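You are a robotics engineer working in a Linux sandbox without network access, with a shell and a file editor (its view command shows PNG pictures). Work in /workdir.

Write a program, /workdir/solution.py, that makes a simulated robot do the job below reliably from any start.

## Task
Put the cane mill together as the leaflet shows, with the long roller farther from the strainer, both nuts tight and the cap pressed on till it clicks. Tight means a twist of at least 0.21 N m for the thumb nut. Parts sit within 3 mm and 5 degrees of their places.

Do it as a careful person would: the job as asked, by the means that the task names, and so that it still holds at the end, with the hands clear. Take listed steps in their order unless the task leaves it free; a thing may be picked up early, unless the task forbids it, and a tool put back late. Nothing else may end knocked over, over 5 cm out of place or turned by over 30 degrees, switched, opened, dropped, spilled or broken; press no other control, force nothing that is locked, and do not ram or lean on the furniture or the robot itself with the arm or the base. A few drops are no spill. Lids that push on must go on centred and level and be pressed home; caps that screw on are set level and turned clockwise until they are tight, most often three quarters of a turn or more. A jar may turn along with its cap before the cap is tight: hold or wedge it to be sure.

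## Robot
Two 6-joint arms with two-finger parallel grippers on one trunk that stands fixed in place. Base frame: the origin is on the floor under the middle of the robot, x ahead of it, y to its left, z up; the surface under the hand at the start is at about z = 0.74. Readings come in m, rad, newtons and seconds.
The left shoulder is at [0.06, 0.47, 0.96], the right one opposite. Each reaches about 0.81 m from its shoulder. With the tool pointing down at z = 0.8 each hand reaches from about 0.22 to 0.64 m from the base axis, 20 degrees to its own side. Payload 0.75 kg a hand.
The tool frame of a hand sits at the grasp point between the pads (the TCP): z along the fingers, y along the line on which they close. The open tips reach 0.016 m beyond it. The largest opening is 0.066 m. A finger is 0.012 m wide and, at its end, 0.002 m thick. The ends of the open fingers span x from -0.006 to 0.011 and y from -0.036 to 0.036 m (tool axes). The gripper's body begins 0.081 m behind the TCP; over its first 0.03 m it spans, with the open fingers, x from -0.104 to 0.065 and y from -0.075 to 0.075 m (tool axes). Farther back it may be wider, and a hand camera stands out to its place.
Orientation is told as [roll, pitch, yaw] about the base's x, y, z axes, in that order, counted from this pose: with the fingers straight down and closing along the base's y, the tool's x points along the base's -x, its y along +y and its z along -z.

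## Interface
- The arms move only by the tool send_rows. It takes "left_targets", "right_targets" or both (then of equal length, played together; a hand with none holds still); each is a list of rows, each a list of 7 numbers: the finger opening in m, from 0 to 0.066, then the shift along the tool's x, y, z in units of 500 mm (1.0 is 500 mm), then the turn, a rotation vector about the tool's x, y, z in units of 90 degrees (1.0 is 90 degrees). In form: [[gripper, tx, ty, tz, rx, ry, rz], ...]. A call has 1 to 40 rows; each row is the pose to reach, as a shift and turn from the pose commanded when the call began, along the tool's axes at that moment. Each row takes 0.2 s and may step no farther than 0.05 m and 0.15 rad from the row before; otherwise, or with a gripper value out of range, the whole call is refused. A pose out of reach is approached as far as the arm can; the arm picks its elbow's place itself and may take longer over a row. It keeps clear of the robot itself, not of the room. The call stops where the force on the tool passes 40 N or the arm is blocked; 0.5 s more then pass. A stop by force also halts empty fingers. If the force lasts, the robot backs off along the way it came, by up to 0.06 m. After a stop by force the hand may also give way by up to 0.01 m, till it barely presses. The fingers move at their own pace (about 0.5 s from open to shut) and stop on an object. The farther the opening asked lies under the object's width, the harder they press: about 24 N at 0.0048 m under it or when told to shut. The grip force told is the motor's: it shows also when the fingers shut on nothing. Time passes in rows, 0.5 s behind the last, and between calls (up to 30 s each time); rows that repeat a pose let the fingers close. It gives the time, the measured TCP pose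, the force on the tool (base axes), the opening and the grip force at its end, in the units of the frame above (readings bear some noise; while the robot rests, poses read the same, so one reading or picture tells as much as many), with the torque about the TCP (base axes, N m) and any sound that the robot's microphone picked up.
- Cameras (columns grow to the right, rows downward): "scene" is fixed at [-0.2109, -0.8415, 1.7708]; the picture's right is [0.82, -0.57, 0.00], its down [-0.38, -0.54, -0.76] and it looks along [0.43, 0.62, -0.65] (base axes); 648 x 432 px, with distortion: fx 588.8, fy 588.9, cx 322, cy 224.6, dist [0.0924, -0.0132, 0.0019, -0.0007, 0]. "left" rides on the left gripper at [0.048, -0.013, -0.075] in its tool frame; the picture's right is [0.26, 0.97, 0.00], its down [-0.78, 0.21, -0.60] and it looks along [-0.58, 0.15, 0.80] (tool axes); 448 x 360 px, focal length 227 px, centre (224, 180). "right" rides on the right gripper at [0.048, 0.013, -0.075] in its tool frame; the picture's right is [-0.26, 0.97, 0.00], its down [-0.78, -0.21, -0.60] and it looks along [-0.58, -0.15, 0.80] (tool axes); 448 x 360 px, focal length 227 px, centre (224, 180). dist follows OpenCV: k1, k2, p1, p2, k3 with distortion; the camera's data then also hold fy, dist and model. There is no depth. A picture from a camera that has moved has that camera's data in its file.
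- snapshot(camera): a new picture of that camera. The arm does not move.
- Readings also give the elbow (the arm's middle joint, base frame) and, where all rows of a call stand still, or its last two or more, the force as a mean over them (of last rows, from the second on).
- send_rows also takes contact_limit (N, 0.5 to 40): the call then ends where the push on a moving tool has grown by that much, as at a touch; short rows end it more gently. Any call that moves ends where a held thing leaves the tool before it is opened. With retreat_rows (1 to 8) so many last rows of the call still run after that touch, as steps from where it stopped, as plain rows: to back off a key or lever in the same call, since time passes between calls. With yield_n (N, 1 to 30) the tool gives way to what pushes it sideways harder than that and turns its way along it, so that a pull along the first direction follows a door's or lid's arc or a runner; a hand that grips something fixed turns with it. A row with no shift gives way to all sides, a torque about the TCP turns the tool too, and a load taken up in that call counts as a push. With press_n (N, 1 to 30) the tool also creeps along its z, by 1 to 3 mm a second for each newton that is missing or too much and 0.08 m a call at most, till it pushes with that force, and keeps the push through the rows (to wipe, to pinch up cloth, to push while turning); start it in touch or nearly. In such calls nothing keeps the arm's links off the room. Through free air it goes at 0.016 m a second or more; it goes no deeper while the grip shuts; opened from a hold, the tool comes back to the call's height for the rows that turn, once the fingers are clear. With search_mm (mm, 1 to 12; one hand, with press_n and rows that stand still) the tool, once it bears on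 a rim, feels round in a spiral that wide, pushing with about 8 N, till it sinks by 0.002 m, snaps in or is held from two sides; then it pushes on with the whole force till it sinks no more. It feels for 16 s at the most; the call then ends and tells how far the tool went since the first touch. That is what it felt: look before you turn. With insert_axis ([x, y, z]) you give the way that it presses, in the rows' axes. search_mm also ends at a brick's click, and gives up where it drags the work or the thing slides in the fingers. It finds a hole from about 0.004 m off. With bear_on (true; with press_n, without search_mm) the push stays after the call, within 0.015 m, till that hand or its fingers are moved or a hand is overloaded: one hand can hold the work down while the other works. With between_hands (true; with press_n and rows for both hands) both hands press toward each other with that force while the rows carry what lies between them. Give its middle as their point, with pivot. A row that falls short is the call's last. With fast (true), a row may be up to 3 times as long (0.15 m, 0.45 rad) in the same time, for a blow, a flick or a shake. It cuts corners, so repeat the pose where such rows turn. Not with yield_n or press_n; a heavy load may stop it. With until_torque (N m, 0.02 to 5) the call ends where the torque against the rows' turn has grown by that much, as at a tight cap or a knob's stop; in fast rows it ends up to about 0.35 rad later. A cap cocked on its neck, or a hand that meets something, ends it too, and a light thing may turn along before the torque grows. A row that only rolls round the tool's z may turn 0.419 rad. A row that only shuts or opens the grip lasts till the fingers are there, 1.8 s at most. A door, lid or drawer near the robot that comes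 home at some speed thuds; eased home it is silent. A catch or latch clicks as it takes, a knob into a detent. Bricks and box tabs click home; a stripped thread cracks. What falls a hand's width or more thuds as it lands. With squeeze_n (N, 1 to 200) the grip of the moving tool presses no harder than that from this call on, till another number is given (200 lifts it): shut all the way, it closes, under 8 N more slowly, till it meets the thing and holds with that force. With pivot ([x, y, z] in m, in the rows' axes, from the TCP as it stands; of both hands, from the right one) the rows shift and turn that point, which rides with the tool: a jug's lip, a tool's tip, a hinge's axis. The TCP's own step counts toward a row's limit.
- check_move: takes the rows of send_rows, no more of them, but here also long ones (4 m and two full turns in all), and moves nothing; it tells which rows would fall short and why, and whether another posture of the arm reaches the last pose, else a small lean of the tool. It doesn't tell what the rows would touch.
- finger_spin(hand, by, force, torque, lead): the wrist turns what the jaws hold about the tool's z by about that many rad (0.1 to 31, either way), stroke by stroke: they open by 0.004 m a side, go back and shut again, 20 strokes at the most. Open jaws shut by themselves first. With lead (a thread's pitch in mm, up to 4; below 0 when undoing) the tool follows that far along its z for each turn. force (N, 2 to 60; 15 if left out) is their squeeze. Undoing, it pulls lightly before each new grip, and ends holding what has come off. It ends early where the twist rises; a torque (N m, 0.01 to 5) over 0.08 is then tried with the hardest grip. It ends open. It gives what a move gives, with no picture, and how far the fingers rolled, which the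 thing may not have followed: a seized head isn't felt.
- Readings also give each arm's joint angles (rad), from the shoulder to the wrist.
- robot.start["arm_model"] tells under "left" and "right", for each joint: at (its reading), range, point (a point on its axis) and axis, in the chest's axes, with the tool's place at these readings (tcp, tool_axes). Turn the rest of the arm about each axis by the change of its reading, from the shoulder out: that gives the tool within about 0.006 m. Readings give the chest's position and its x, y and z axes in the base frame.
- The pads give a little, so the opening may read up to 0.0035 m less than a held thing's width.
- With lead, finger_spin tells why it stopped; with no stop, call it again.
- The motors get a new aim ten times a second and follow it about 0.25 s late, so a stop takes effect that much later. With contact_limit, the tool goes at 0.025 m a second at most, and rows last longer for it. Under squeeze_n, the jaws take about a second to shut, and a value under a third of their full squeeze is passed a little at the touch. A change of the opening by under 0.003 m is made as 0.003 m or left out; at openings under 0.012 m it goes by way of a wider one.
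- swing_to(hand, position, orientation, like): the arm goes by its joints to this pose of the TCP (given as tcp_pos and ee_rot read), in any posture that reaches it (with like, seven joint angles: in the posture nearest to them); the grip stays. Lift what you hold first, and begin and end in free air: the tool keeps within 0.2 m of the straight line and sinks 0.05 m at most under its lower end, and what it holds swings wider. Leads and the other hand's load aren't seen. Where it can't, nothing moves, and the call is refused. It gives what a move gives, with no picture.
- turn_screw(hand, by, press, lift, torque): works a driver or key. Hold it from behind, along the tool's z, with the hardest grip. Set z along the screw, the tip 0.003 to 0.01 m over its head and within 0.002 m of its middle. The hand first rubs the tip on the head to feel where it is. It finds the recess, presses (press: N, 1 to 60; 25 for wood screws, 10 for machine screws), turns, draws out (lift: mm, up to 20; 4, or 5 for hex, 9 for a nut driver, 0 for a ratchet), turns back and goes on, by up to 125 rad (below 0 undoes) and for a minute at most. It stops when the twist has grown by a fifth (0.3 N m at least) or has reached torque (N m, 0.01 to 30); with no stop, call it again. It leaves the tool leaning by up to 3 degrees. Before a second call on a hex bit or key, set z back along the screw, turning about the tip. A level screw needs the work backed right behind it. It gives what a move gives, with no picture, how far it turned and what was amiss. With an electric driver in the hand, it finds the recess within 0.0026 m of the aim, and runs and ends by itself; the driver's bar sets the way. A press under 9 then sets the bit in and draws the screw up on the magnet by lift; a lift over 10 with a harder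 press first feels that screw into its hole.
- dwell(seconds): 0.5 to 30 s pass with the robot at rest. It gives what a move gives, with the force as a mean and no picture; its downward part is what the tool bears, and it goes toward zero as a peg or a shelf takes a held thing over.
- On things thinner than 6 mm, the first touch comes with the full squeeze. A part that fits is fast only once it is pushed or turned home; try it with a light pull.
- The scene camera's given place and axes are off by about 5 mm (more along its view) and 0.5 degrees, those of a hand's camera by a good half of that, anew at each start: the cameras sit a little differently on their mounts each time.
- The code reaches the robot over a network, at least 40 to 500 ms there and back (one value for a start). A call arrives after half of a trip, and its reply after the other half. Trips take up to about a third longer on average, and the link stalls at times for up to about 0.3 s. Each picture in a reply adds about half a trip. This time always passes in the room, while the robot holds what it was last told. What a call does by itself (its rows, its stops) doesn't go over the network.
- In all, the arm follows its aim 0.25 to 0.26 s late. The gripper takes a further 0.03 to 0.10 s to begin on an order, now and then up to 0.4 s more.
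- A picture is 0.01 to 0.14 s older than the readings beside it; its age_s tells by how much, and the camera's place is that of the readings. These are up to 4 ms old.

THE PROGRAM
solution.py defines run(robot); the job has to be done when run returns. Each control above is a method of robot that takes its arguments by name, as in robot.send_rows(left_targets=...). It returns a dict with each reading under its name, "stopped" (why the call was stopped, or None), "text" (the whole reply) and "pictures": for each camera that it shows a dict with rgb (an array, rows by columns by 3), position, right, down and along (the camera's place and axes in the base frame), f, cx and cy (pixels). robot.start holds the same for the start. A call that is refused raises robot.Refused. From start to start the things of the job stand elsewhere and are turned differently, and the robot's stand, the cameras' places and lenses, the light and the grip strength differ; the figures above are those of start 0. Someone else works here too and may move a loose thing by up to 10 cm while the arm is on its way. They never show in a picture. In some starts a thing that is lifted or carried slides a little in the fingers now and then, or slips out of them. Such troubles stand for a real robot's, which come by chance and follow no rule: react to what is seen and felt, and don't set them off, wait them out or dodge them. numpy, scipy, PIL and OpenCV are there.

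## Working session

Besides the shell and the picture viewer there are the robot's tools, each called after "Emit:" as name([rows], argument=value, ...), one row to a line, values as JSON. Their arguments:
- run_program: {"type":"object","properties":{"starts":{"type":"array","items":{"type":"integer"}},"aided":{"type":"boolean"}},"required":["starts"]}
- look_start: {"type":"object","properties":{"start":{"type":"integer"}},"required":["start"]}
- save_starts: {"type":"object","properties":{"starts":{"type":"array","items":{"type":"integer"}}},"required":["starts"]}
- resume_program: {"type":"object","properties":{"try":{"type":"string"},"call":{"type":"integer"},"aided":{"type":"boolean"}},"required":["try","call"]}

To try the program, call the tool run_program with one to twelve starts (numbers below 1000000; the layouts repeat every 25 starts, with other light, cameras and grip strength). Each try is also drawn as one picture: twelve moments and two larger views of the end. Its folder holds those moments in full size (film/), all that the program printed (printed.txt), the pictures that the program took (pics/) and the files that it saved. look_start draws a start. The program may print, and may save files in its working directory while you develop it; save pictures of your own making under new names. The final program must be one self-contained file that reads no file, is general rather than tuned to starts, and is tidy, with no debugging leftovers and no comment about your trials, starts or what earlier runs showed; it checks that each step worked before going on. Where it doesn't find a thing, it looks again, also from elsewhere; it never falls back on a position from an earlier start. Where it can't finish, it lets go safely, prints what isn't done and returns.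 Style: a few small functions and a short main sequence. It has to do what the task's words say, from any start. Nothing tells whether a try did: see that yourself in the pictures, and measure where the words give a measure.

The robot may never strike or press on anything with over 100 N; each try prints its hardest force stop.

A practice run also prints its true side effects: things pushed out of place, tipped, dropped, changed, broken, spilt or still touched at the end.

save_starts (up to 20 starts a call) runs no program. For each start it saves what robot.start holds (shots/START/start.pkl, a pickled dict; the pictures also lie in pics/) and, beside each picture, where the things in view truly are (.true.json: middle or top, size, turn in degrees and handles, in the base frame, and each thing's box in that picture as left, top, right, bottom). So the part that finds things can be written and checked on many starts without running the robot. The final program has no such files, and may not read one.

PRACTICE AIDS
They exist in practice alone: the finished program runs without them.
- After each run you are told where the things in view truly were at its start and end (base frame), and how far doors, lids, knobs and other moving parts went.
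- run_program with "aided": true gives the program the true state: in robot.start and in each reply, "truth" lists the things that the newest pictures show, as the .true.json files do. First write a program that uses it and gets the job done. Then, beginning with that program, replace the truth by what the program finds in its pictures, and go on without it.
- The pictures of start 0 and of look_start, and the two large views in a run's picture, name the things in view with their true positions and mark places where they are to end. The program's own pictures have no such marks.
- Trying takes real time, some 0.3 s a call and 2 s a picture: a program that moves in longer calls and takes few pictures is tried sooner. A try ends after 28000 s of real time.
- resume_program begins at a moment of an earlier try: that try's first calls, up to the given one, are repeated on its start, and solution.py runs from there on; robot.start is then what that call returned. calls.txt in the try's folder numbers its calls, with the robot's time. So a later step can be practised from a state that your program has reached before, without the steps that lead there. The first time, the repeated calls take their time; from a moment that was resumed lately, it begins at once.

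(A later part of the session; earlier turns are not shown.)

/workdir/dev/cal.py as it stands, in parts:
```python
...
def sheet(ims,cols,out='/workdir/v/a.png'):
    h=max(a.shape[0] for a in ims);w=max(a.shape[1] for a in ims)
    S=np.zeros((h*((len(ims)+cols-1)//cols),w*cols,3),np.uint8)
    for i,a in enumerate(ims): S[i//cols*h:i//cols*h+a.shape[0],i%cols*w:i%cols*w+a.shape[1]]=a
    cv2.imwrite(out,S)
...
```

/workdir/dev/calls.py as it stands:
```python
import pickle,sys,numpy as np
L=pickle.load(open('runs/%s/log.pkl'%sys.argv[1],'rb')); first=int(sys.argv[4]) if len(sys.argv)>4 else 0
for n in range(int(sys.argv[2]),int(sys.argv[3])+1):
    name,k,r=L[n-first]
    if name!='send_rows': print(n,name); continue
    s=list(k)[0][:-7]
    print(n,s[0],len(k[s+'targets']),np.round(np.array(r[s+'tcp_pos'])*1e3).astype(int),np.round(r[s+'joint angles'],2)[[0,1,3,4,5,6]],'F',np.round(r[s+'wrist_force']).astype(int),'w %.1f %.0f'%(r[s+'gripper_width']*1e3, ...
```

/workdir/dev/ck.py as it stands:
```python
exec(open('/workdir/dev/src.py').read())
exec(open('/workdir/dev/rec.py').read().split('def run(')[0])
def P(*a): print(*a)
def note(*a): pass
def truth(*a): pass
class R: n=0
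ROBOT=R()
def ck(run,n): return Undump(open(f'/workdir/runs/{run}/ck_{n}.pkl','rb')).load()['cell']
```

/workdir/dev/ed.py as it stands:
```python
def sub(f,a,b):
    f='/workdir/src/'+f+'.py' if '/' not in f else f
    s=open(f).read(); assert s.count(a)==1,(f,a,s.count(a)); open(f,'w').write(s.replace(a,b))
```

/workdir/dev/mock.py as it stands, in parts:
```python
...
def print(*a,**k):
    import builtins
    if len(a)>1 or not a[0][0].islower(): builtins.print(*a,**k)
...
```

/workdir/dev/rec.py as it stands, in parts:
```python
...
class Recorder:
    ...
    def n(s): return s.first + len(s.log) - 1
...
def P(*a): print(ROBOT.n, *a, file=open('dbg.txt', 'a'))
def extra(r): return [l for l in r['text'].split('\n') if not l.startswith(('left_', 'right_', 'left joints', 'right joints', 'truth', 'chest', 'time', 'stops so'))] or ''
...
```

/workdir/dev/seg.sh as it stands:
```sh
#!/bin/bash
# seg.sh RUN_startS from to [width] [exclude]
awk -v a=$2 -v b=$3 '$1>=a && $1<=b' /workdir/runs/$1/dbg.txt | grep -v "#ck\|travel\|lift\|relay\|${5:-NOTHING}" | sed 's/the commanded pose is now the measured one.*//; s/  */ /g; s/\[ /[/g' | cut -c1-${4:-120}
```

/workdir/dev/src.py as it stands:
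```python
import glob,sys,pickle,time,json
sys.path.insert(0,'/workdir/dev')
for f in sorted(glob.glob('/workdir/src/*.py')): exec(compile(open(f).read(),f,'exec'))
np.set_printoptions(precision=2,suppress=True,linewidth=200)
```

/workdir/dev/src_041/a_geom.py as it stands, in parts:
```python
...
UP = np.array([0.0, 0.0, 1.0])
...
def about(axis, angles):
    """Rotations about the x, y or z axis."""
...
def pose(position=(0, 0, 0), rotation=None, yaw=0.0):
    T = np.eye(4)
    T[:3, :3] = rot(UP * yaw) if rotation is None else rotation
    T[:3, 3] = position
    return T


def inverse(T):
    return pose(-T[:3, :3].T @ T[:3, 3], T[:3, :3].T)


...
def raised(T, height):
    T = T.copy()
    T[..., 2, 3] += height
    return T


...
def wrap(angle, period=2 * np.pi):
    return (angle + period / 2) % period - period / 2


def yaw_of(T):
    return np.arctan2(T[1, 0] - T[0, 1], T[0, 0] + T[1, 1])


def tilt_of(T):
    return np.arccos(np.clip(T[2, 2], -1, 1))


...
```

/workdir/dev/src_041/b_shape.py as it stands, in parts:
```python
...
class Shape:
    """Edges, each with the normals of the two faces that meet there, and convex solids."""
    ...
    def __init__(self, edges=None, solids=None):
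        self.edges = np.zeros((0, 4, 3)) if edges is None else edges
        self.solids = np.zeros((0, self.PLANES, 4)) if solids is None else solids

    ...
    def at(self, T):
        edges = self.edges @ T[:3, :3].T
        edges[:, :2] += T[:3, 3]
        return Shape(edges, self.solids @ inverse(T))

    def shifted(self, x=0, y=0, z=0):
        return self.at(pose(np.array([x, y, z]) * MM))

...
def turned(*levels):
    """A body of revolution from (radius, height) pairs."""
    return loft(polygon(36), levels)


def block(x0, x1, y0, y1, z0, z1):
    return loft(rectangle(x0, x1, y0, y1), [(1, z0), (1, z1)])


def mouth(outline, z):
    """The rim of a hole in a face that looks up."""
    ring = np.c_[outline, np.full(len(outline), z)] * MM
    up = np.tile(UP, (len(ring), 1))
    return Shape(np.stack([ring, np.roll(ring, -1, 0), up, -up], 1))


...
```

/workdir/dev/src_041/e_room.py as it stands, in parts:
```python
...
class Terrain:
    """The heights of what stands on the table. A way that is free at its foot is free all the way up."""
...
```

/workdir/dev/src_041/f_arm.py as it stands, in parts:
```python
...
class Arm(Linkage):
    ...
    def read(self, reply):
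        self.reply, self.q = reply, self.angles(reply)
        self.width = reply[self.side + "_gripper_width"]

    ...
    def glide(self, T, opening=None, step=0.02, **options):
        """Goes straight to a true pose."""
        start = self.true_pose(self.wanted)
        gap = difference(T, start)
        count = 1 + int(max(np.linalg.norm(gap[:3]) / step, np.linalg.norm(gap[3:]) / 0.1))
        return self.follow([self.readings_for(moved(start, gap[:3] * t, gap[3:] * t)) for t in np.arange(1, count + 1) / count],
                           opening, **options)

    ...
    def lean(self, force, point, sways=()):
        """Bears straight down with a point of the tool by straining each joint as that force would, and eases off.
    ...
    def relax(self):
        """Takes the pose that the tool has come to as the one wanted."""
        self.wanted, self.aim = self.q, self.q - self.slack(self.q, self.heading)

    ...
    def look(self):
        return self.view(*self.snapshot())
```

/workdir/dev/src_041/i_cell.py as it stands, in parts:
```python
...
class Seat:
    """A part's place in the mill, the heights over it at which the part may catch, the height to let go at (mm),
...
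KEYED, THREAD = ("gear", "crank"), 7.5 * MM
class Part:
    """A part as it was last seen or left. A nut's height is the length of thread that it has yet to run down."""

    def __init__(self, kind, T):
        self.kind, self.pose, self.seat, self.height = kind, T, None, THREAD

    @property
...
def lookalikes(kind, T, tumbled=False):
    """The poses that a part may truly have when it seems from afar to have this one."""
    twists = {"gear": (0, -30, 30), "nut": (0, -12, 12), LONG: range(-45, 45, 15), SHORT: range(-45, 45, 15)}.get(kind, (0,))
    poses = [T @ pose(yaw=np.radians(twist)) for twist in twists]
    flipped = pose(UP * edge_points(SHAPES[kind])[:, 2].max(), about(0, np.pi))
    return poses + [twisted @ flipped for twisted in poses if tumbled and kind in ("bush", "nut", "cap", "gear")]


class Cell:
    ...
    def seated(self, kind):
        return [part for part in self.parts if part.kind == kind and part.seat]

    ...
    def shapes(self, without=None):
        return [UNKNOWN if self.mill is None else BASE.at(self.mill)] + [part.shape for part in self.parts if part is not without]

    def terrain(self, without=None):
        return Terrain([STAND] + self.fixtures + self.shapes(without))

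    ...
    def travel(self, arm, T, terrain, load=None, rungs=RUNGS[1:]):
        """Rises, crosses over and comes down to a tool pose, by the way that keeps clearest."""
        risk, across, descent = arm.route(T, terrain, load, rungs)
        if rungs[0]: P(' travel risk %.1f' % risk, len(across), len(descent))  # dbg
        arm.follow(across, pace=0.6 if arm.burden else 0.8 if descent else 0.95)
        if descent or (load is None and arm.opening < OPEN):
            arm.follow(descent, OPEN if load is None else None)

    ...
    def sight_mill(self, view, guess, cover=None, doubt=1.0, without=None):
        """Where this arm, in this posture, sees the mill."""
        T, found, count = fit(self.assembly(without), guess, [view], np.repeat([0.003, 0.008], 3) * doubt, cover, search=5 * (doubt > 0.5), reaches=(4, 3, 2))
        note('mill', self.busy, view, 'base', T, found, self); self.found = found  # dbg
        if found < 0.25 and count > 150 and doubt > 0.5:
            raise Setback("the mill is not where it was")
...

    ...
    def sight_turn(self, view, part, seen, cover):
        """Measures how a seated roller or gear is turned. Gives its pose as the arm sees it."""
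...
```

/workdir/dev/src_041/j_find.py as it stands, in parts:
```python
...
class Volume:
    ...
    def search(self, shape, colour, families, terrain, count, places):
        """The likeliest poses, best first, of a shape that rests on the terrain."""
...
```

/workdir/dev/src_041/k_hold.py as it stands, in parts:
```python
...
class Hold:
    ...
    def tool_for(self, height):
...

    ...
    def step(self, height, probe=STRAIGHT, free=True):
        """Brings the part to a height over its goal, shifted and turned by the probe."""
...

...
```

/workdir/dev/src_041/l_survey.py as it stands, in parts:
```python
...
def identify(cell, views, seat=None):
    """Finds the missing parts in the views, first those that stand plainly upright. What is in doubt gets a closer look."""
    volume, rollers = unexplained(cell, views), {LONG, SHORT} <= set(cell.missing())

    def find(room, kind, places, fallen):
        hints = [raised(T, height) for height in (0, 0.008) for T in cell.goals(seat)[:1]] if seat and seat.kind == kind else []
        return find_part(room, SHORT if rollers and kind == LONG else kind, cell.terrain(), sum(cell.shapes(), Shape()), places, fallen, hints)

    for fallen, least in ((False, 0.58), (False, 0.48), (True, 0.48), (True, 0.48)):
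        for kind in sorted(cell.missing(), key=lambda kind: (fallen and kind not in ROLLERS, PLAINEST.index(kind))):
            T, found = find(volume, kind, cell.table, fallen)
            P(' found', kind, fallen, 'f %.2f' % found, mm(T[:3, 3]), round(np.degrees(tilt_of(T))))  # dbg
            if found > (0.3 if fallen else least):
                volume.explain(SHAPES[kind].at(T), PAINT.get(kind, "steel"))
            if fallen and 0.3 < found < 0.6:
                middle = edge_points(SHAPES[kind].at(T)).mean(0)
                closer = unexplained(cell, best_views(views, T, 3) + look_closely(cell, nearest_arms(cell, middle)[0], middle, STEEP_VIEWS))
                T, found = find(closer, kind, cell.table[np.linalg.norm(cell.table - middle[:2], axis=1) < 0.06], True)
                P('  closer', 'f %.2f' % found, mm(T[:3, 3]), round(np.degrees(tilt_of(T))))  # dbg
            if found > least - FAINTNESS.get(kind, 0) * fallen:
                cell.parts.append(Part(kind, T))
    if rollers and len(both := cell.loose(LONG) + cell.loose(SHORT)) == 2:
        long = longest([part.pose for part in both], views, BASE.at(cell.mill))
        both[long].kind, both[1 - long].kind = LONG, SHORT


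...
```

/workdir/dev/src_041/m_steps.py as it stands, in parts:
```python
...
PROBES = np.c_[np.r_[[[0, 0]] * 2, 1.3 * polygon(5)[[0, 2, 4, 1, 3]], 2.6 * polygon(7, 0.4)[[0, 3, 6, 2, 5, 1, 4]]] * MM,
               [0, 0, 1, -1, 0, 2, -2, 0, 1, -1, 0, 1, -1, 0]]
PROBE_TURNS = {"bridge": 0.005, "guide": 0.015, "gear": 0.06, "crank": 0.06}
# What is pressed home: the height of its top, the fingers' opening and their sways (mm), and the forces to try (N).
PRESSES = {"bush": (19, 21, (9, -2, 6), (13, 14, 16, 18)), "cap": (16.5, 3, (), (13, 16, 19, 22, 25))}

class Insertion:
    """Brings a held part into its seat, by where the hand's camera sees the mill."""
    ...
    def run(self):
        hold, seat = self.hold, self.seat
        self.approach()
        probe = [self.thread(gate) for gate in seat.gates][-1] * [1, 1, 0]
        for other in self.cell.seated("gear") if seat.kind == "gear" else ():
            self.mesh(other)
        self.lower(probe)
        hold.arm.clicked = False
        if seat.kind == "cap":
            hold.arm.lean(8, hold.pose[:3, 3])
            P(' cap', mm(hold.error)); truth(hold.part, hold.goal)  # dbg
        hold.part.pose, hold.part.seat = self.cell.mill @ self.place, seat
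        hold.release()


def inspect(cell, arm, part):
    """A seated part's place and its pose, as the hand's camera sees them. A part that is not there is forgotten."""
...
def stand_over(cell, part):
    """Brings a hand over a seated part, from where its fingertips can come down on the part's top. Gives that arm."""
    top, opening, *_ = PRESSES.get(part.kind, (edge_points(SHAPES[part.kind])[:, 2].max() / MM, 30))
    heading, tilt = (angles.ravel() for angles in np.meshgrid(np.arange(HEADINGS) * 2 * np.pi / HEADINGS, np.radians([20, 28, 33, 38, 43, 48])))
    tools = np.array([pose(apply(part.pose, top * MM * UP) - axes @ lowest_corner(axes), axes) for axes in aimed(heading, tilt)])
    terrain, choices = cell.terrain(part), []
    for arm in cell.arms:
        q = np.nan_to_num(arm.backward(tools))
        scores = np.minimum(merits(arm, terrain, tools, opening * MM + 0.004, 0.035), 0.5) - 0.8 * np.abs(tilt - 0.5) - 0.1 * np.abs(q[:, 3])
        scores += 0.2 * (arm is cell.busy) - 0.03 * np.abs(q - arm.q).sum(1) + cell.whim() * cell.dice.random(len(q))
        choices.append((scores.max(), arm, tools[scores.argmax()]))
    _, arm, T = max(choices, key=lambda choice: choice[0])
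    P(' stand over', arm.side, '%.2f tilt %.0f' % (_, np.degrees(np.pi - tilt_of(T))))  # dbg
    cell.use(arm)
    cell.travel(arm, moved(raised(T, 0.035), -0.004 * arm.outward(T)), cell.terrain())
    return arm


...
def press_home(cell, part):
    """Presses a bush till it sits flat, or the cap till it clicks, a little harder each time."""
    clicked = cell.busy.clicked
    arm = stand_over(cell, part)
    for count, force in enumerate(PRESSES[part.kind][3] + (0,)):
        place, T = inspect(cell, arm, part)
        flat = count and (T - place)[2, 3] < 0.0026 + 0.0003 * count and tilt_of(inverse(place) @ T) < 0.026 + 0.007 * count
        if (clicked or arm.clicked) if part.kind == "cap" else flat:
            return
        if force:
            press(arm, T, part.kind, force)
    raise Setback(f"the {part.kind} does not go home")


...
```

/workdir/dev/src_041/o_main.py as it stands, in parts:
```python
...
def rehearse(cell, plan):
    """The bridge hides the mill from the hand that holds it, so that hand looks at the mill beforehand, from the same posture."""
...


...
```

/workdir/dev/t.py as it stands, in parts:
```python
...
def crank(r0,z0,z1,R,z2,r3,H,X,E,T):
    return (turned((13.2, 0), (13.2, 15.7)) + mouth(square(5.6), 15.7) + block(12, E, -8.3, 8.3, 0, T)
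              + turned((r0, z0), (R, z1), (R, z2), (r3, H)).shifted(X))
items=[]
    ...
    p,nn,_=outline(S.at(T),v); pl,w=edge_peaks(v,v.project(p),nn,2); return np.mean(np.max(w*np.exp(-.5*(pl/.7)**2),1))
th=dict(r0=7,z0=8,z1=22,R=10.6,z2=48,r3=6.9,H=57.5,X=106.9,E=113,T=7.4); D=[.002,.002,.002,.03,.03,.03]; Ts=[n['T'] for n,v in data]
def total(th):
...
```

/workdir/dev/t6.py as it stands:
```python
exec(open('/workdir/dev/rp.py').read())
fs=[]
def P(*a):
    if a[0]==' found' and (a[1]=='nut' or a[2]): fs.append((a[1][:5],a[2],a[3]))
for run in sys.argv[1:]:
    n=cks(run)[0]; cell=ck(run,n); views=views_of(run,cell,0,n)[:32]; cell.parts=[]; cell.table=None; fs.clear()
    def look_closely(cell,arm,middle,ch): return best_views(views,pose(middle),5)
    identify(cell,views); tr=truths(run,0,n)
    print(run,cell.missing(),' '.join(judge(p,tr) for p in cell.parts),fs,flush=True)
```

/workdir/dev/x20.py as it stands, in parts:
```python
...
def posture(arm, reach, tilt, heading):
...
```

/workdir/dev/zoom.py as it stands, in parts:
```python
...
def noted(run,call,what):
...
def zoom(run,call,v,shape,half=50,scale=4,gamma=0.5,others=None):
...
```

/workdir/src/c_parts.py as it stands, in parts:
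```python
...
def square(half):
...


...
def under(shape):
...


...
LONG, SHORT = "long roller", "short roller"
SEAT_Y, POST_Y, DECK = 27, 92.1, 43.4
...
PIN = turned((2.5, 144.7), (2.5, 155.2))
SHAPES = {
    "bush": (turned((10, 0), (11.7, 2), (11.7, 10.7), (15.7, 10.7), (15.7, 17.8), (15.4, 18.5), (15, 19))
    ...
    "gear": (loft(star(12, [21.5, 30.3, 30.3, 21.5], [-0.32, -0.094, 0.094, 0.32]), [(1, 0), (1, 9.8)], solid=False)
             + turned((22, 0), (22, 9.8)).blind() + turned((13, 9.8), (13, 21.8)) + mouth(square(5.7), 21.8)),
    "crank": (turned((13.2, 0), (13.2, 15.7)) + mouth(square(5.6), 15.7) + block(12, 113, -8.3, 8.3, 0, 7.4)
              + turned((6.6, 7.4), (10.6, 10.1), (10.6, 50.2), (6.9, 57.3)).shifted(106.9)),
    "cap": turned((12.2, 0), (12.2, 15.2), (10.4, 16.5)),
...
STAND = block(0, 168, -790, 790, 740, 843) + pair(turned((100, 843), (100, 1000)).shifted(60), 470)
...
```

View /workdir/v/a.png

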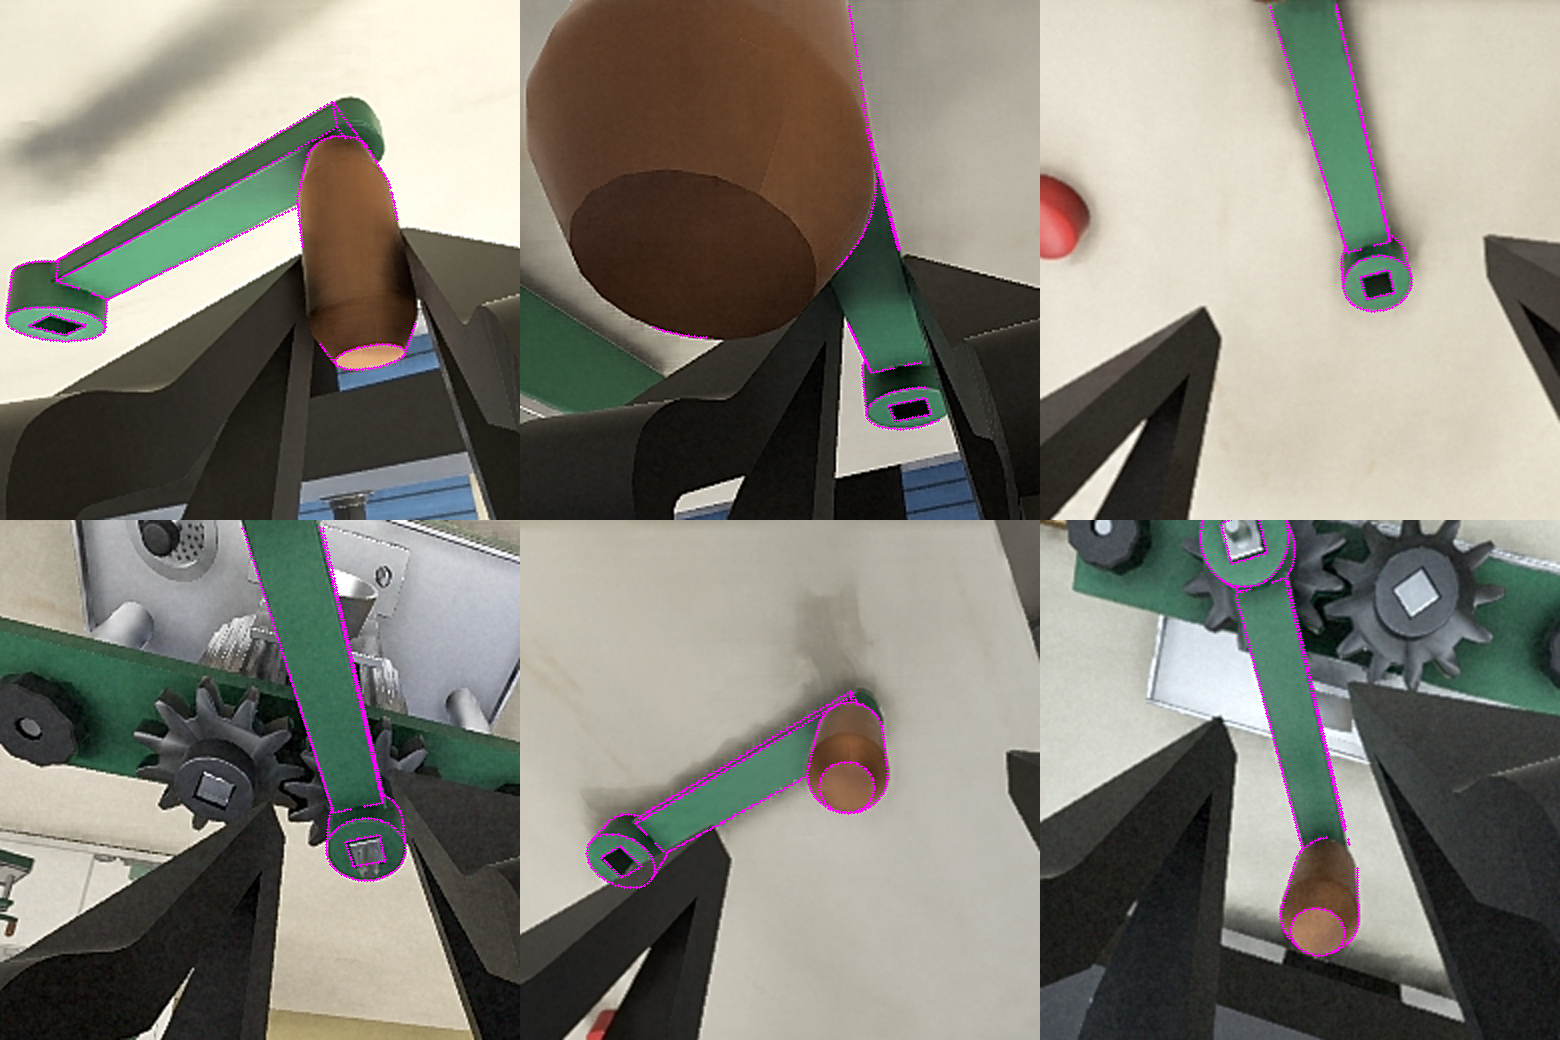

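```bash
cd /workdir && sed -i 's/+ turned((r0, z0), (R, z1), (R, z2), (r3, H)).shifted(X))/+ turned((r0, z0), (R, z1), (R, z2), (r3, H)).shifted(X)+turned((E,0),(E,T)).shifted(X))/; s/block(12, E,/block(12, X,/; s/^th=dict(r0=7,z0=8,z1=22,R=10.6,z2=48,r3=6.9,H=57.5,X=106.9,E=113/th=dict(r0=7.6,z0=8,z1=19,R=10.7,z2=51,r3=7,H=57.7,X=106.9,E=9.5/' dev/t.py && python dev/t.py | tail -1; cat > dev/e.py <<'E'
import sys; sys.path.insert(0,'dev')
from ed import sub
sub('f_arm','''        self.clicked |= "click" in self.reply["text"]
        if "heard" in self.reply["text"]: P('HEARD', extra(self.reply))  # dbg''','''        self.clicked |= any(sound in str(self.reply.get("heard")) for sound in ("click", "snap"))
        if "heard" in self.reply["text"]: P('HEARD', extra(self.reply))  # dbg''')
E
python dev/e.py; grep -h HEARD runs/041_start*/dbg.txt runs/039*/dbg.txt | cut -d' ' -f2- | sort | uniq -c; grep -n "tumbled" src/*.py | cut -c1-170
```

```text
0.2 0.647 {'r0': 8.0, 'z0': 8.8, 'z1': 19, 'R': 10.7, 'z2': 51, 'r3': 7, 'H': 57.7, 'X': 106.6, 'E': 10.7, 'T': 7.4}
      4 HEARD ['heard: snap']
      1 HEARD ['heard: thud']
      1 HEARD ['heard: thud, thud']
src/i_cell.py:35:def lookalikes(kind, T, tumbled=False):
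src/i_cell.py:40:    return poses + [twisted @ flipped for twisted in poses if tumbled and kind in ("bush", "nut", "cap", "gear")]
src/i_cell.py:50:        self.setbacks, self.dice, self.tumbled = 0, np.random.default_rng(0), set()
src/i_cell.py:68:        self.tumbled.add(part.kind)
src/k_hold.py:24:    cell.sight_part(arm.look(), part, lookalikes(part.kind, part.pose, part.kind in cell.tumbled), 0.01, 30)
```

```bash
cd /workdir && cat > dev/e.py <<'E'
import sys; sys.path.insert(0,'dev')
from ed import sub
sub('c_parts','''    "crank": (turned((13.2, 0), (13.2, 15.7)) + mouth(square(5.6), 15.7) + block(12, 113, -8.3, 8.3, 0, 7.4)
              + turned((6.6, 7.4), (10.6, 10.1), (10.6, 50.2), (6.9, 57.3)).shifted(106.9)),''',
'''    "crank": (turned((13.2, 0), (13.2, 15.7)) + mouth(square(5.6), 15.7) + under(mouth(square(5.6), 0))
              + block(12, 101, -8.3, 8.3, 0, 7.4) + HANDLE),''')
sub('c_parts','''SHAPES = {''','''HANDLE = (turned((10.7, 0), (10.7, 7.4)) + turned((7.7, 8.4), (10.7, 19), (10.7, 51), (7, 57.7))).shifted(106.7)
SHAPES = {''')
sub('c_parts','''+ mouth(square(5.7), 21.8)),''','''+ mouth(square(5.7), 21.8)
             + under(mouth(square(5.7), 0))),''')
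sub('i_cell','''    def __init__(self, kind, T):
        self.kind, self.pose, self.seat, self.height = kind, T, None, THREAD
''','''    def __init__(self, kind, T, tumbled=False):
        self.kind, self.pose, self.tumbled, self.seat, self.height = kind, T, tumbled, None, THREAD
''')
sub('i_cell','''    poses = [T @ pose(yaw=np.radians(twist)) for twist in twists]
''','''    poses = [T @ pose(yaw=np.radians(twist)) for twist in twists]
    poses += [T @ pose(rotation=about(1, droop)) for droop in (0.07, 0.14) if kind == "crank"]
''')
sub('k_hold','part.kind in cell.tumbled)','part.tumbled)')
sub('l_survey','cell.parts.append(Part(kind, T))','cell.parts.append(Part(kind, T, fallen or kind in cell.tumbled))')
sub('m_steps','''PRESSES = {"bush": (19, 21, (9, -2, 6), (13, 14, 16, 18)), "cap": (16.5, 3, (), (13, 16, 19, 22, 25))}''',
'''PRESSES = {"bush": (19, 21, (9, -2, 6), (13, 14, 16, 18)), "crank": (15.7, 19, (5, -2, 3), (12, 14, 16, 18)),
           "cap": (16.5, 3, (), (13, 16, 19, 22, 25))}''')
sub('m_steps','''        hold.arm.clicked = False
        if seat.kind == "cap":
            hold.arm.lean(8, hold.pose[:3, 3])''','''        if seat.kind == "cap":
            for arm in self.cell.arms:
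                arm.clicked = False
            hold.arm.lean(8, hold.pose[:3, 3])''')
sub('m_steps','''    terrain, choices = cell.terrain(part), []
    for arm in cell.arms:
        q = np.nan_to_num''','''    terrain, choices = cell.terrain(part, [HANDLE.at(part.pose)] * (part.kind == "crank")), []
    for arm in cell.arms:
        q = np.nan_to_num''')
sub('i_cell','''    def terrain(self, without=None):
        return Terrain([STAND] + self.fixtures + self.shapes(without))''','''    def terrain(self, without=None, besides=()):
        return Terrain([STAND, *besides] + self.fixtures + self.shapes(without))''')
sub('m_steps','''    """Presses a bush till it sits flat, or the cap till it clicks, a little harder each time."""
    clicked = cell.busy.clicked
    arm = stand_over(cell, part)
''','''    """Presses a bush or the crank till it is down, or the cap till it clicks, a little harder each time."""
    arm, droop = stand_over(cell, part), 0.06 * (part.kind == "crank")
''')
sub('m_steps','''tilt_of(inverse(place) @ T) < 0.026 + 0.007 * count
        if (clicked or arm.clicked) if part.kind == "cap" else flat:''','''tilt_of(inverse(place) @ T) < 0.026 + 0.007 * count + droop
        if any(hand.clicked for hand in cell.arms) if part.kind == "cap" else flat:''')
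E
python dev/e.py; awk '/===== gear/{n++} n==2' runs/041_start14/dbg.txt | grep -v "travel\|#ck" | sed 's/  */ /g' | cut -c1-130 | head -20
```

```text
704 ===== gear right seat score 1.52 w 26.0 from [ 499. -374.7 741. ] tilts [28, 28] t 1836.5
708 see [ 1.8 0.5 -2.4 1.8 4.8 518.2] f 0.75
```

```bash
cd /workdir && dev/seg.sh 041_start14 704 745 130 | head -24; sed -n '/^def grasp_for/,/^$/p' src/k_hold.py | head -3
```

```text
704 placed [1. 0.2 0.2 6. -0.4 519.3] f 0.66 0.65
704 TRUTH [0.52, 0.027, 0.907] 43.0 0 [0.896, 0.918]
704 ===== gear right seat score 1.52 w 26.0 from [499. -374.7 741. ] tilts [28, 28] t 1836.5
708 see [1.8 0.5 -2.4 1.8 4.8 518.2] f 0.75
708 ===== gear right seat score 1.53 w 26.0 from [500.7 -374.2 738.6] tilts [28, 28] t 1853.7
711 see [0.1 -0.1 0.1 -0.5 3.5 1.1] f 0.75
713 see [0.3 -0. 0.2 0.6 1.9 1. ] f 0.72
714 grasp err [1.1 -0.2 0.5 -2.4 -0.4 -1.3]
714 TRUTH [0.505, -0.376, 0.751] 118.0 0 [0.74, 0.762]
717 goal merit 1.07
721 turn short roller [0.1 -0.2 0.1 0. 0. 47.9] f 0.58 47 yaw 85
721 TRUTH [0.52, -0.027, 0.854] 84.0 0 [0.79, 0.917]
721 mill [-2.5 -0.3 -0.6] f 0.57 ERR [-2.4 -2.2 51.8 -10.7 -11.3 -49.6]
723 turn short roller [-0.1 -0.3 -0.3 -12. -0.4 -421.4] f 0.54 26 yaw 61
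723 TRUTH [0.52, -0.027, 0.854] 84.0 0 [0.79, 0.917]
723 mill [-4.2 -0.1 -0.6] f 0.56 ERR [-0.3 -1.5 34.4 5.7 -8.3 410.4]
726 centre [[0.8, -1.0, 26.8], [0.2, 1.7, 25.7], [-0.8, 0.0, 23.0]] [-7.5 2.7 -3. ]
726 TRUTH [0.52, -0.027, 0.93] -29.0 2 [0.917, 0.942]
729 sink 18.6 [[1.6, 2.3, 21.9], [3.4, 2.4, 20.1], [3.9, 2.4, 18.8]] [-2.8 -9.6 -15.3]
731 wide 0.42 -> 0.65
731 hand [-0.8 0.1 -0.8 -66.7 -22.5 -103.3] f 0.65 w 26.5
731 turn short roller [0. 0. 0. -19.2 3.7 -785.2] f 0.00 0 yaw 16
731 TRUTH [0.519, -0.027, 0.854] 84.0 0 [0.79, 0.918]
731 mill [-4.9 0.6 -0.5] f 0.52 ERR [-3.7 -1.4 22.7 -6.7 6. 115.5]
def grasp_for(plan):
    """The planned grasp, on the part as it was last seen, with the fingertips off the ground."""
    part, period = plan.part, 2 * np.pi / SYMMETRY.get(plan.part.kind, 1000)
```

```bash
cd /workdir && dev/seg.sh 041_start22 1045 1205 135 "TRUTH\|see\|found\|closer" | head -60; sed -n '/def readings_for/,/^$/p;/def ease/,/^$/p' src/e_kin.py
```

```text
1046 sink 4.0 [[1.6, 0.9, 8.6], [1.1, 0.6, 1.1]] [-0.2 -1.4 -1.4]
1049 placed [0.1 -0. 0.8 17.1 4.3 10.2] f 0.60 0.69
1049 ===== gear right seat score 1.25 w 26.0 from [643.5 -109. 737.2] tilts [47, 47] t 2878.2
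1055 grasp err [1.7 -0.1 -0.2 -1.3 -2.9 1. ]
1058 hand [-1.2 -1.5 0.2 -4.7 -6. -2.3] f 0.60 w 26.1
1058 goal merit 0.70
1062 wide 0.53 -> 0.55
1062 hand [0.1 -0. 0. -0.6 1.7 1.7] f 0.53 w 26.1
1062 turn short roller [-0.1 -0. -0.1 -0. -0. 28.4] f 0.77 47 yaw -48
1062 mill [-0.2 3.5 -1.1] f 0.54 ERR [-0.3 -3.5 60.5 -8.8 23.5 -24.6]
1065 turn short roller [-0.2 0.1 -0.1 4.5 3.3 -135.5] f 0.70 53 yaw -55
1065 mill [-0. 4.2 -0.3] f 0.54 ERR [1. 1.9 29.6 -14.5 4.5 119. ]
1069 centre [[0.2, -1.0, 27.1], [-1.2, -0.1, 24.4], [-0.5, 1.4, 24.3], [-0.3, -0.1, 24.2]] [15.4 -16.6 36.9]
1070 sink 18.6 [[0.5, -0.5, 15.7]] [7.8 -13.2 32.5]
1072 sink 16.0 [[0.5, 0.0, 14.8]] [13. -15.6 32.9]
1073 turn gear [0.6 0.7 -0.3 -0.4 0.2 -9.3] f 0.52 515 yaw -37
1073 mesh -11.3
1073 SETBACK a pose is out of reach
1073 goal merit 1.41
1078 put down [378.9 34.8 740. ] [0.2 -0.9 -0.2 -4.6 -3. 4.2]
1095 recheck mill [-0.6 2.7 -1.6 -4.1 1.4 0.9] f 0.49 4096
1095 ===== gear left seat score 1.54 w 26.0 from [379.1 33.9 740. ] tilts [35, 35] t 2336.3
1104 grasp err [0.1 1.2 -1.1 5. -2. -2.1]
1107 wide 0.55 -> 0.58
1107 hand [-0.7 0.9 -0.3 11.7 -14.3 0.3] f 0.55 w 26.1
1107 goal merit 1.07
1111 hand [0.3 0.1 0.3 -10.8 27.1 5.9] f 0.62 w 26.1
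1111 turn short roller [-0.1 0.1 -0.1 -1.4 -1. 290.4] f 0.60 55 yaw -50
1111 mill [0. -0. 0.1] f 0.51 ERR [-0.9 3.9 45.2 25.5 -0. -302.6]
1113 turn short roller [-0.3 -0. -0.2 0. -0.1 -62. ] f 0.58 37 yaw -54
1113 mill [-0.5 -0.3 -0.2] f 0.55 ERR [1.9 -0.1 31.5 0.4 -4.7 70.5]
1117 centre [[-2.4, -0.3, 26.5], [1.1, 0.7, 26.1], [0.2, 1.1, 22.5], [-1.5, -0.9, 22.6]] [-8. 1.8 -7.2]
1119 sink 18.6 [[0.8, -1.5, 19.9], [0.2, -0.6, 14.9]] [-3.7 5.9 1.4]
1121 sink 16.0 [[0.4, 0.6, 13.7]] [-1.5 2.4 -2.8]
1122 turn gear [-0.1 0.3 -0.4 0.1 0.2 -1.1] f 0.54 313 yaw -36
1122 mesh -13.0
1125 sink 10.4 [[1.4, -1.2, 12.5], [0.3, -1.6, 7.4]] [-2.2 26. -41.1]
1128 sink 4.0 [[1.1, -1.9, 7.5], [1.6, -2.6, 6.4], [1.4, -2.7, 6.2]] [-5.7 19.8 -49.3]
1131 sink 4.0 [[1.7, -2.8, 5.9], [1.7, -2.8, 6.0], [1.8, -2.8, 6.1]] [-5.4 35.1 -14.2]
1134 sink 4.0 [[0.1, -2.6, 6.2], [0.6, -2.7, 6.1], [0.6, -2.5, 6.3]] [-9.8 7.7 -82.6]
1137 sink 4.0 [[1.5, -3.0, 6.1], [1.9, -3.4, 5.9], [1.8, -3.2, 6.1]] [-2.9 21.5 -38.1]
1140 sink 4.0 [[-0.1, -1.9, 6.1], [-1.2, -0.7, 6.0], [-0.7, 0.2, 8.0]] [-11.5 -4. 119.5]
1142 sink 4.0 [[-0.1, -2.1, 5.0], [0.8, -2.0, 0.4]] [-10.6 0.3 -120.4]
1144 stand over left 0.71 tilt 28
1147 placed [-0.2 -0. 0.9 -6.7 -19.9 -470.3] f 0.47 0.30
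1147 SETBACK the gear is not in its seat
1162 recheck mill [-0.1 -1.4 -0.1 -1.4 3.3 5.6] f 0.37 2912
1173 ===== gear left seat score 1.66 w 26.0 from [521.1 24.5 892.5] tilts [42, 41] t 3239.2
1180 grasp err [-0.6 0.2 -0.7 8.6 5.4 -4.1]
1182 STOPPED stopped in row 6 (left hand): the held thing left the tool; 
1182 SETBACK stopped in row 6 (left hand): the held thing left the tool; 
1199 recheck mill [-0.1 -0.8 -1.1 0.9 1.6 5.8] f 0.39 2884
1199 stand over left 0.63 tilt 28
1203 placed [-0.4 -0.2 1.2 -9.6 -6.9 510.6] f 0.46 0.27
1203 SETBACK the gear is not in its seat
    def ease(self, q):
        """How far a posture is from the joints' ends and from a straight elbow or wrist: 1 is far, 0 is there."""
        ends = (np.minimum(q - self.errors[:6] - self.limits[:, 0], self.limits[:, 1] + self.errors[:6] - q) - END_MARGINS).min(-1)
        return np.nan_to_num(np.minimum.reduce([ends / 0.15, (q[..., 2] - 0.36) / 0.5, (q[..., 4] - 0.12) / 0.35]), nan=-1)

    def readings_for(self, T):
        """What the joints read when the tool is truly at T."""
        q = self.backward(T, 0.01)
        if np.isnan(q).any():
            raise Setback("a pose is out of reach")
        return q - self.misreading(q - self.errors[:6])
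```

```bash
cd /workdir && grep -a "^1147\|^1203\|^1122\|^1049" runs/041_start22/dbg.txt | grep TRUTH;  python dev/show.py 041_start22 1147,1203 placed 130
```

```text
1049   TRUTH [0.52, 0.077, 0.907] 53.0 0 [0.896, 0.918]
1122   TRUTH [0.52, 0.077, 0.907] 53.0 0 [0.896, 0.918]
1147   TRUTH [0.521, 0.023, 0.907] 12.0 0 [0.896, 0.918]
1203   TRUTH [0.521, 0.022, 0.907] 12.0 0 [0.896, 0.918]
041_start22 1147 placed gear f 0.30
041_start22 1203 placed gear f 0.27
```

View /workdir/v/a.png

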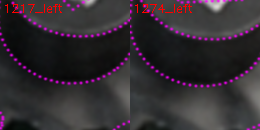

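```bash
cd /workdir && cat > dev/t.py <<'E'
exec(open('/workdir/dev/rp.py').read())
ims=[]
for call in (1147,1203):
    run='041_start22'; n,v=noted(run,call,'placed'); ims.append(zoom(run,call,v,SHAPES['gear'].at(n['T']),half=110,scale=3,gamma=.7)[...,::-1].copy()); print(np.degrees(yaw_of(n['T'])))
sheet(ims,2,'/workdir/v/a.png')
E
python dev/t.py
```

```text
176.23376887634117
52.535411590684234
```

View /workdir/v/a.png

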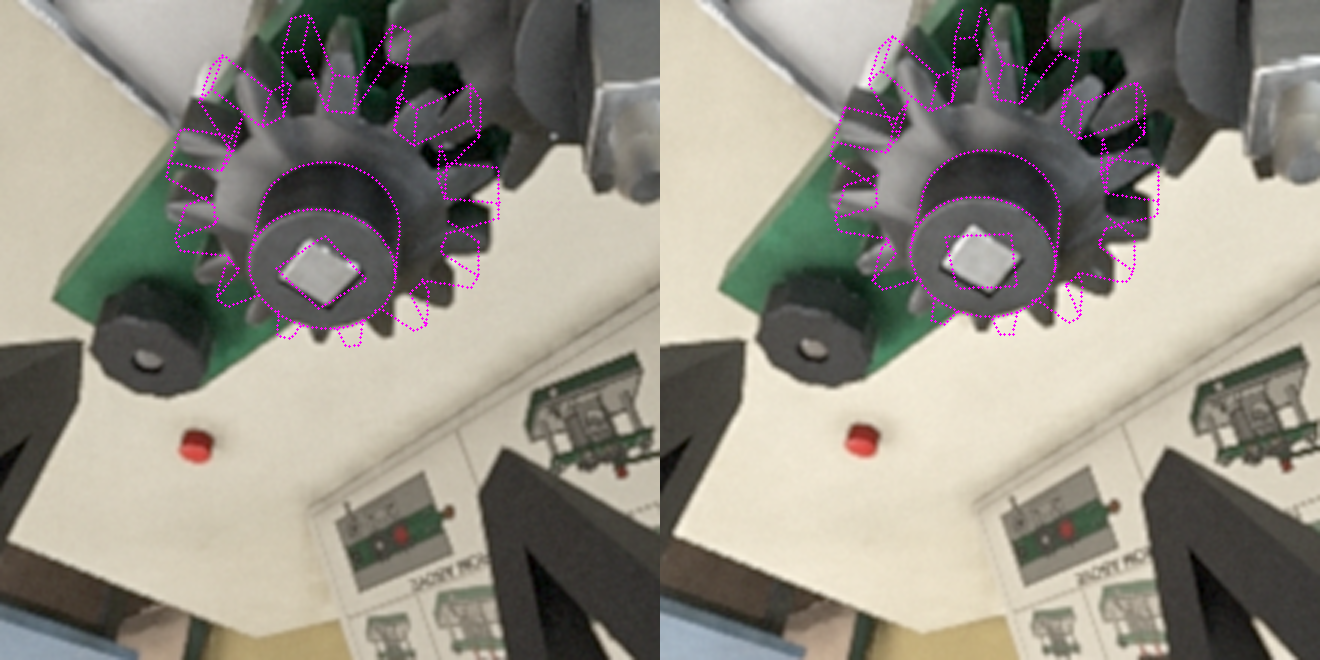

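```bash
cd /workdir && cat > dev/t.py <<'E'
import re,glob,numpy as np
R=[]
for f in sorted(glob.glob('runs/041_start*/dbg.txt')+glob.glob('runs/039_start*/dbg.txt')):
    L=open(f).read().split('\n'); kind=None
    for l,m in zip(L,L[1:]):
        if '=====' in l: kind=l.split()[2]
        a=re.search(r'turn (long|short) roller .* f ([\d.]+) (\d+) yaw (-?\d+)',l)
        if a and 'TRUTH' in m and int(a[3])>0:
            y=float(m.split(']')[1].split()[0]); R.append((int(a[3]),float(a[2]),(float(a[4])-y+45)%90-45,a[1]=='long'))
R=np.array(R)
for lo,hi in((1,25),(25,35),(35,50),(50,70),(70,100),(100,999)):
  for fl,fh in((0,.45),(.45,.6),(.6,.7),(.7,1.1)):
    a=R[(R[:,0]>=lo)&(R[:,0]<hi)&(R[:,1]>=fl)&(R[:,1]<fh)]
    if len(a): print(lo,hi,fl,len(a),'med %.0f'%np.median(np.abs(a[:,2])),sorted(np.abs(a[:,2]).astype(int).tolist())[-5:])
E
python dev/t.py
```

```text
1 25 0 5 med 13 [4, 8, 13, 29, 31]
1 25 0.45 12 med 8 [16, 19, 20, 23, 45]
1 25 0.6 6 med 18 [4, 12, 25, 26, 39]
1 25 0.7 1 med 7 [7]
25 35 0.45 5 med 3 [2, 2, 3, 23, 35]
25 35 0.6 2 med 4 [2, 6]
25 35 0.7 5 med 4 [0, 1, 4, 4, 9]
35 50 0.45 6 med 8 [1, 2, 13, 14, 26]
35 50 0.6 5 med 2 [1, 1, 2, 2, 2]
35 50 0.7 4 med 4 [0, 3, 4, 4]
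50 70 0.45 3 med 1 [1, 1, 11]
50 70 0.6 23 med 2 [5, 5, 9, 11, 13]
50 70 0.7 7 med 3 [3, 3, 3, 7, 11]
70 100 0.45 6 med 2 [1, 1, 2, 3, 4]
70 100 0.6 12 med 2 [3, 3, 3, 3, 5]
70 100 0.7 5 med 3 [1, 2, 3, 9, 17]
100 999 0.45 4 med 3 [2, 3, 3, 4]
100 999 0.6 13 med 2 [2, 2, 3, 3, 13]
```

```bash
cd /workdir && cat > dev/e.py <<'E'
import sys; sys.path.insert(0,'dev')
from ed import sub
sub('i_cell','''    """A part as it was last seen or left. A nut's height is the length of thread that it has yet to run down."""''',
'''    """A part as it was last seen or left, with how sure its turn is. A nut's height is the thread that it has yet to run down."""''')
sub('i_cell','''self.kind, self.pose, self.tumbled, self.seat, self.height = kind, T, tumbled, None, THREAD''',
'''self.kind, self.pose, self.tumbled, self.seat, self.sureness, self.height = kind, T, tumbled, None, 0.0, THREAD''')
sub('i_cell','''"gear": (0, -30, 30),''','''"gear": np.arange(-45, 45, 7.5),''')
sub('i_cell','''    def sight_turn(self, view, part, seen, cover):
        """Measures how a seated roller or gear is turned. Gives its pose as the arm sees it."""''','''    def sight_turn(self, view, part, seen, cover=Shape()):
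        """Measures how a seated roller or gear is turned, weighed against what was seen before. Gives its pose as the arm sees it."""''')
sub('i_cell','''        part.pose = part.pose @ pose(yaw=yaw_of(inverse(place) @ T))
        return T
''','''        turn, weight = yaw_of(inverse(place) @ T), count * (found - 0.4)
        change = wrap(turn, period)
        change *= weight / (weight + part.sureness) if abs(change) < 0.2 else weight > part.sureness
        part.pose, part.sureness = part.pose @ pose(yaw=change), min(0.7 * part.sureness + weight, 20)
        return T @ pose(yaw=change - turn)

    def sight_shafts(self, view, seen):
        for roller in (self.seated(LONG) + self.seated(SHORT)) * len(self.seated("bridge")):
            self.sight_turn(view, roller, seen)
''')
sub('i_cell','''[49.5, 39], 4, LONG), Seat("gear", (0, -SEAT_Y, 156), [21.6], 4, SHORT)]''','''[49.5, 39], 5, LONG), Seat("gear", (0, -SEAT_Y, 156), [21.6], 5.5, SHORT)]''')
sub('i_cell','''[27.5, 17], 4, LONG)''','''[27.5, 17], 5.5, LONG)''')
sub('m_steps','''    def __init__(self, hold, seat, rehearsed=None):
        self.hold, self.cell, self.seat, self.blind = hold, hold.cell, seat, rehearsed is not None
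''','''    def __init__(self, hold, seat, seen):
        self.hold, self.cell, self.seat, self.seen = hold, hold.cell, seat, seen
''')
sub('m_steps','''        self.place, self.seen = inverse(self.cell.mill) @ hold.goal, rehearsed if self.blind else self.cell.mill
        self.probes = PROBES * [1, 1, PROBE_TURNS.get(seat.kind, 0)]''','''        self.place, self.probes = inverse(self.cell.mill) @ hold.goal, PROBES * [1, 1, PROBE_TURNS.get(seat.kind, 0)]''')
sub('m_steps','''0.05 if self.blind else 1)''','''0.05 if self.seat.kind == "bridge" else 1)''')
sub('m_steps','''        hold.goal = hold.goal @ pose(yaw=turn + np.clip(turn, -0.07, 0.07))
        hold.arm.glide(hold.tool_for(0.013))
        hold.goal = hold.goal @ pose(yaw=-np.clip(turn, -0.07, 0.07))
''','''        hold.arm.relax()
        for share in (0.5, 1):
            hold.step(0.013, share * (turn + np.clip(turn, -0.05, 0.05)) * UP)
        hold.goal = hold.goal @ pose(yaw=turn)
''')
sub('m_steps','''        part.pose = part.pose @ pose(yaw=yaw_of(inverse(place) @ T))
    return place, T''','''        part.pose = part.pose @ pose(yaw=yaw_of(inverse(place) @ T))
    cell.sight_shafts(view, seen)
    return place, T''')
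sub('m_steps','''"crank": (15.7, 19, (5, -2, 3), (12, 14, 16, 18)),
           "cap"''','''"crank": (15.7, 19, (5, -2, 3), (12, 14, 16, 18)),
           "gear": (21.8, 19, (5, -2, 3), (8, 10, 12)), "cap"''')
sub('m_steps','''    """Presses a bush or the crank till it is down, or the cap till it clicks, a little harder each time."""''','''    """Presses a part till it is down, or the cap till it clicks, a little harder each time."""''')
sub('m_steps','''    for _ in range(2):
        place, T = inspect(cell, arm, part)
        if (T - place)[2, 3] < 0.0035:
            return
        arm = stand_over(cell, part)
    part.pose''','''    for _ in range(2):
        place, T = inspect(cell, arm, part)
        if (T - place)[2, 3] < 0.003:
            return
        arm = stand_over(cell, part)
    if part.kind in PRESSES and (T - place)[2, 3] < 0.008 and cell.setbacks < 2:
        return press_home(cell, part)
    part.pose''')
sub('o_main','''    """The bridge hides the mill from the hand that holds it, so that hand looks at the mill beforehand, from the same posture."""
    cell.travel(plan.arm, raised(plan.goal @ plan.tool, plan.seat.gates[0]), cell.terrain())
    return cell.sight_mill(plan.arm.look(), cell.mill)
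''','''    """Where the hand sees the mill before it takes a part that will hide the seat."""
    if plan.part.kind != "bridge" and not (plan.part.kind in KEYED and cell.setbacks >= 1):
        return cell.mill
    cell.travel(plan.arm, raised(plan.goal @ plan.tool, plan.seat.gates[0] + 0.01 * (plan.part.kind in KEYED)), cell.terrain())
    seen = cell.sight_mill(view := plan.arm.look(), cell.mill)
    cell.sight_shafts(view, seen)
    return seen
''')
sub('o_main','''    rehearsed = rehearse(cell, plan) if plan.seat and plan.part.kind == "bridge" else None
''','''    seen = rehearse(cell, plan) if plan.seat else None
''')
sub('o_main','Insertion(hold, plan.seat, rehearsed)','Insertion(hold, plan.seat, seen)')
sub('o_main','''    elif part.kind in PRESSES:''','''    elif part.kind in ("bush", "crank", "cap"):''')
E
python dev/e.py
dev/seg.sh 041_start24 285 356 150 "TRUTH\|found\|closer\|recheck" | head -40; python dev/calls.py 041_start24 300 306
```

```text
286 hand [1.1 0.7 1.5 -2. 6.5 1.9] f 0.70 w 51.7
286 goal merit 0.80
290 mill [-1.1 0.1 2.1] f 0.61 ERR [-1.5 3.9 106.7 -0.2 28.7 5.3]
293 mill [-0.2 -0.6 -1. ] f 0.49 ERR [-1.2 -1.5 27.5 4.7 -1.5 5.6]
297 centre [[-0.4, -1.0, 20.9], [0.5, 0.9, 17.5], [0.1, 1.3, 15.3], [-0.3, 0.9, 14.4]] [-1.5 -16.6 8.7]
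298 sink 12.0 [[-0.3, 0.7, 10.5]] [4. 1.1 -3.4]
300 sink 3.5 [[-0.2, 0.8, 2.6]] [7.4 2.9 -0.6]
303 placed [0.4 0.3 -0.7 5.5 -2.1 -2.6] f 0.57 0.71
303 ===== bridge left RELAY score 0.24 w 33.0 from [679.4 122.1 741. ] tilts [47, 47] t 759.8
306 STOPPED stopped in row 20 (left hand): the arm was blocked; 
306 SETBACK stopped in row 20 (left hand): the arm was blocked; 
315 ===== bridge left RELAY score 0.26 w 33.0 from [679.4 122.1 741. ] tilts [47, 47] t 803.3
318 STOPPED stopped in row 8 (left hand): the arm was blocked; 
318 SETBACK stopped in row 8 (left hand): the arm was blocked; 
327 ===== bridge left RELAY score 0.29 w 33.0 from [679.4 122.1 741. ] tilts [47, 47] t 841.3
330 STOPPED stopped in row 7 (left hand): the arm was blocked; 
330 SETBACK stopped in row 7 (left hand): the arm was blocked; 
339 ===== bridge left RELAY score 0.28 w 33.0 from [679.4 122.1 741. ] tilts [47, 47] t 878.8
342 STOPPED stopped in row 8 (left hand): the arm was blocked; 
342 SETBACK stopped in row 8 (left hand): the arm was blocked; 
351 ===== bridge left RELAY score 0.36 w 33.0 from [679.4 122.1 741. ] tilts [47, 47] t 917.0
354 STOPPED stopped in row 8 (left hand): the arm was blocked; 
354 SETBACK stopped in row 8 (left hand): the arm was blocked; 
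300 l 6 [464 -59 864] [ 1.16  1.02  0.91 -1.2   1.   -1.5 ] F [-3  7  0] w 51.7 26 
301 l 3 [466 -60 866] [ 1.16  1.03  0.91 -1.22  1.   -1.49] F [ 1 -2  1] w 61.6 0 
302 l 6 [465 -60 914] [ 1.16  0.94  0.91 -1.18  1.02 -1.57] F [ 0  0 -3] w 61.6 0 
303 snapshot
304 l 40 [ 625   62 1051] [ 0.73  1.09  0.02 -0.4   1.27 -0.46] F [-4  3 -3] w 61.6 0 
305 l 14 [ 671  116 1044] [ 0.58  1.09  0.02 -0.22  1.22  0.18] F [-5  4 -4] w 61.6 0 
306 l 20 [ 679  111 1000] [ 0.58  1.16  0.02 -0.23  1.18  0.2 ] F [-3  1 -1] w 65.7 0 row 20 (left hand): the arm was blocked; the comm
```

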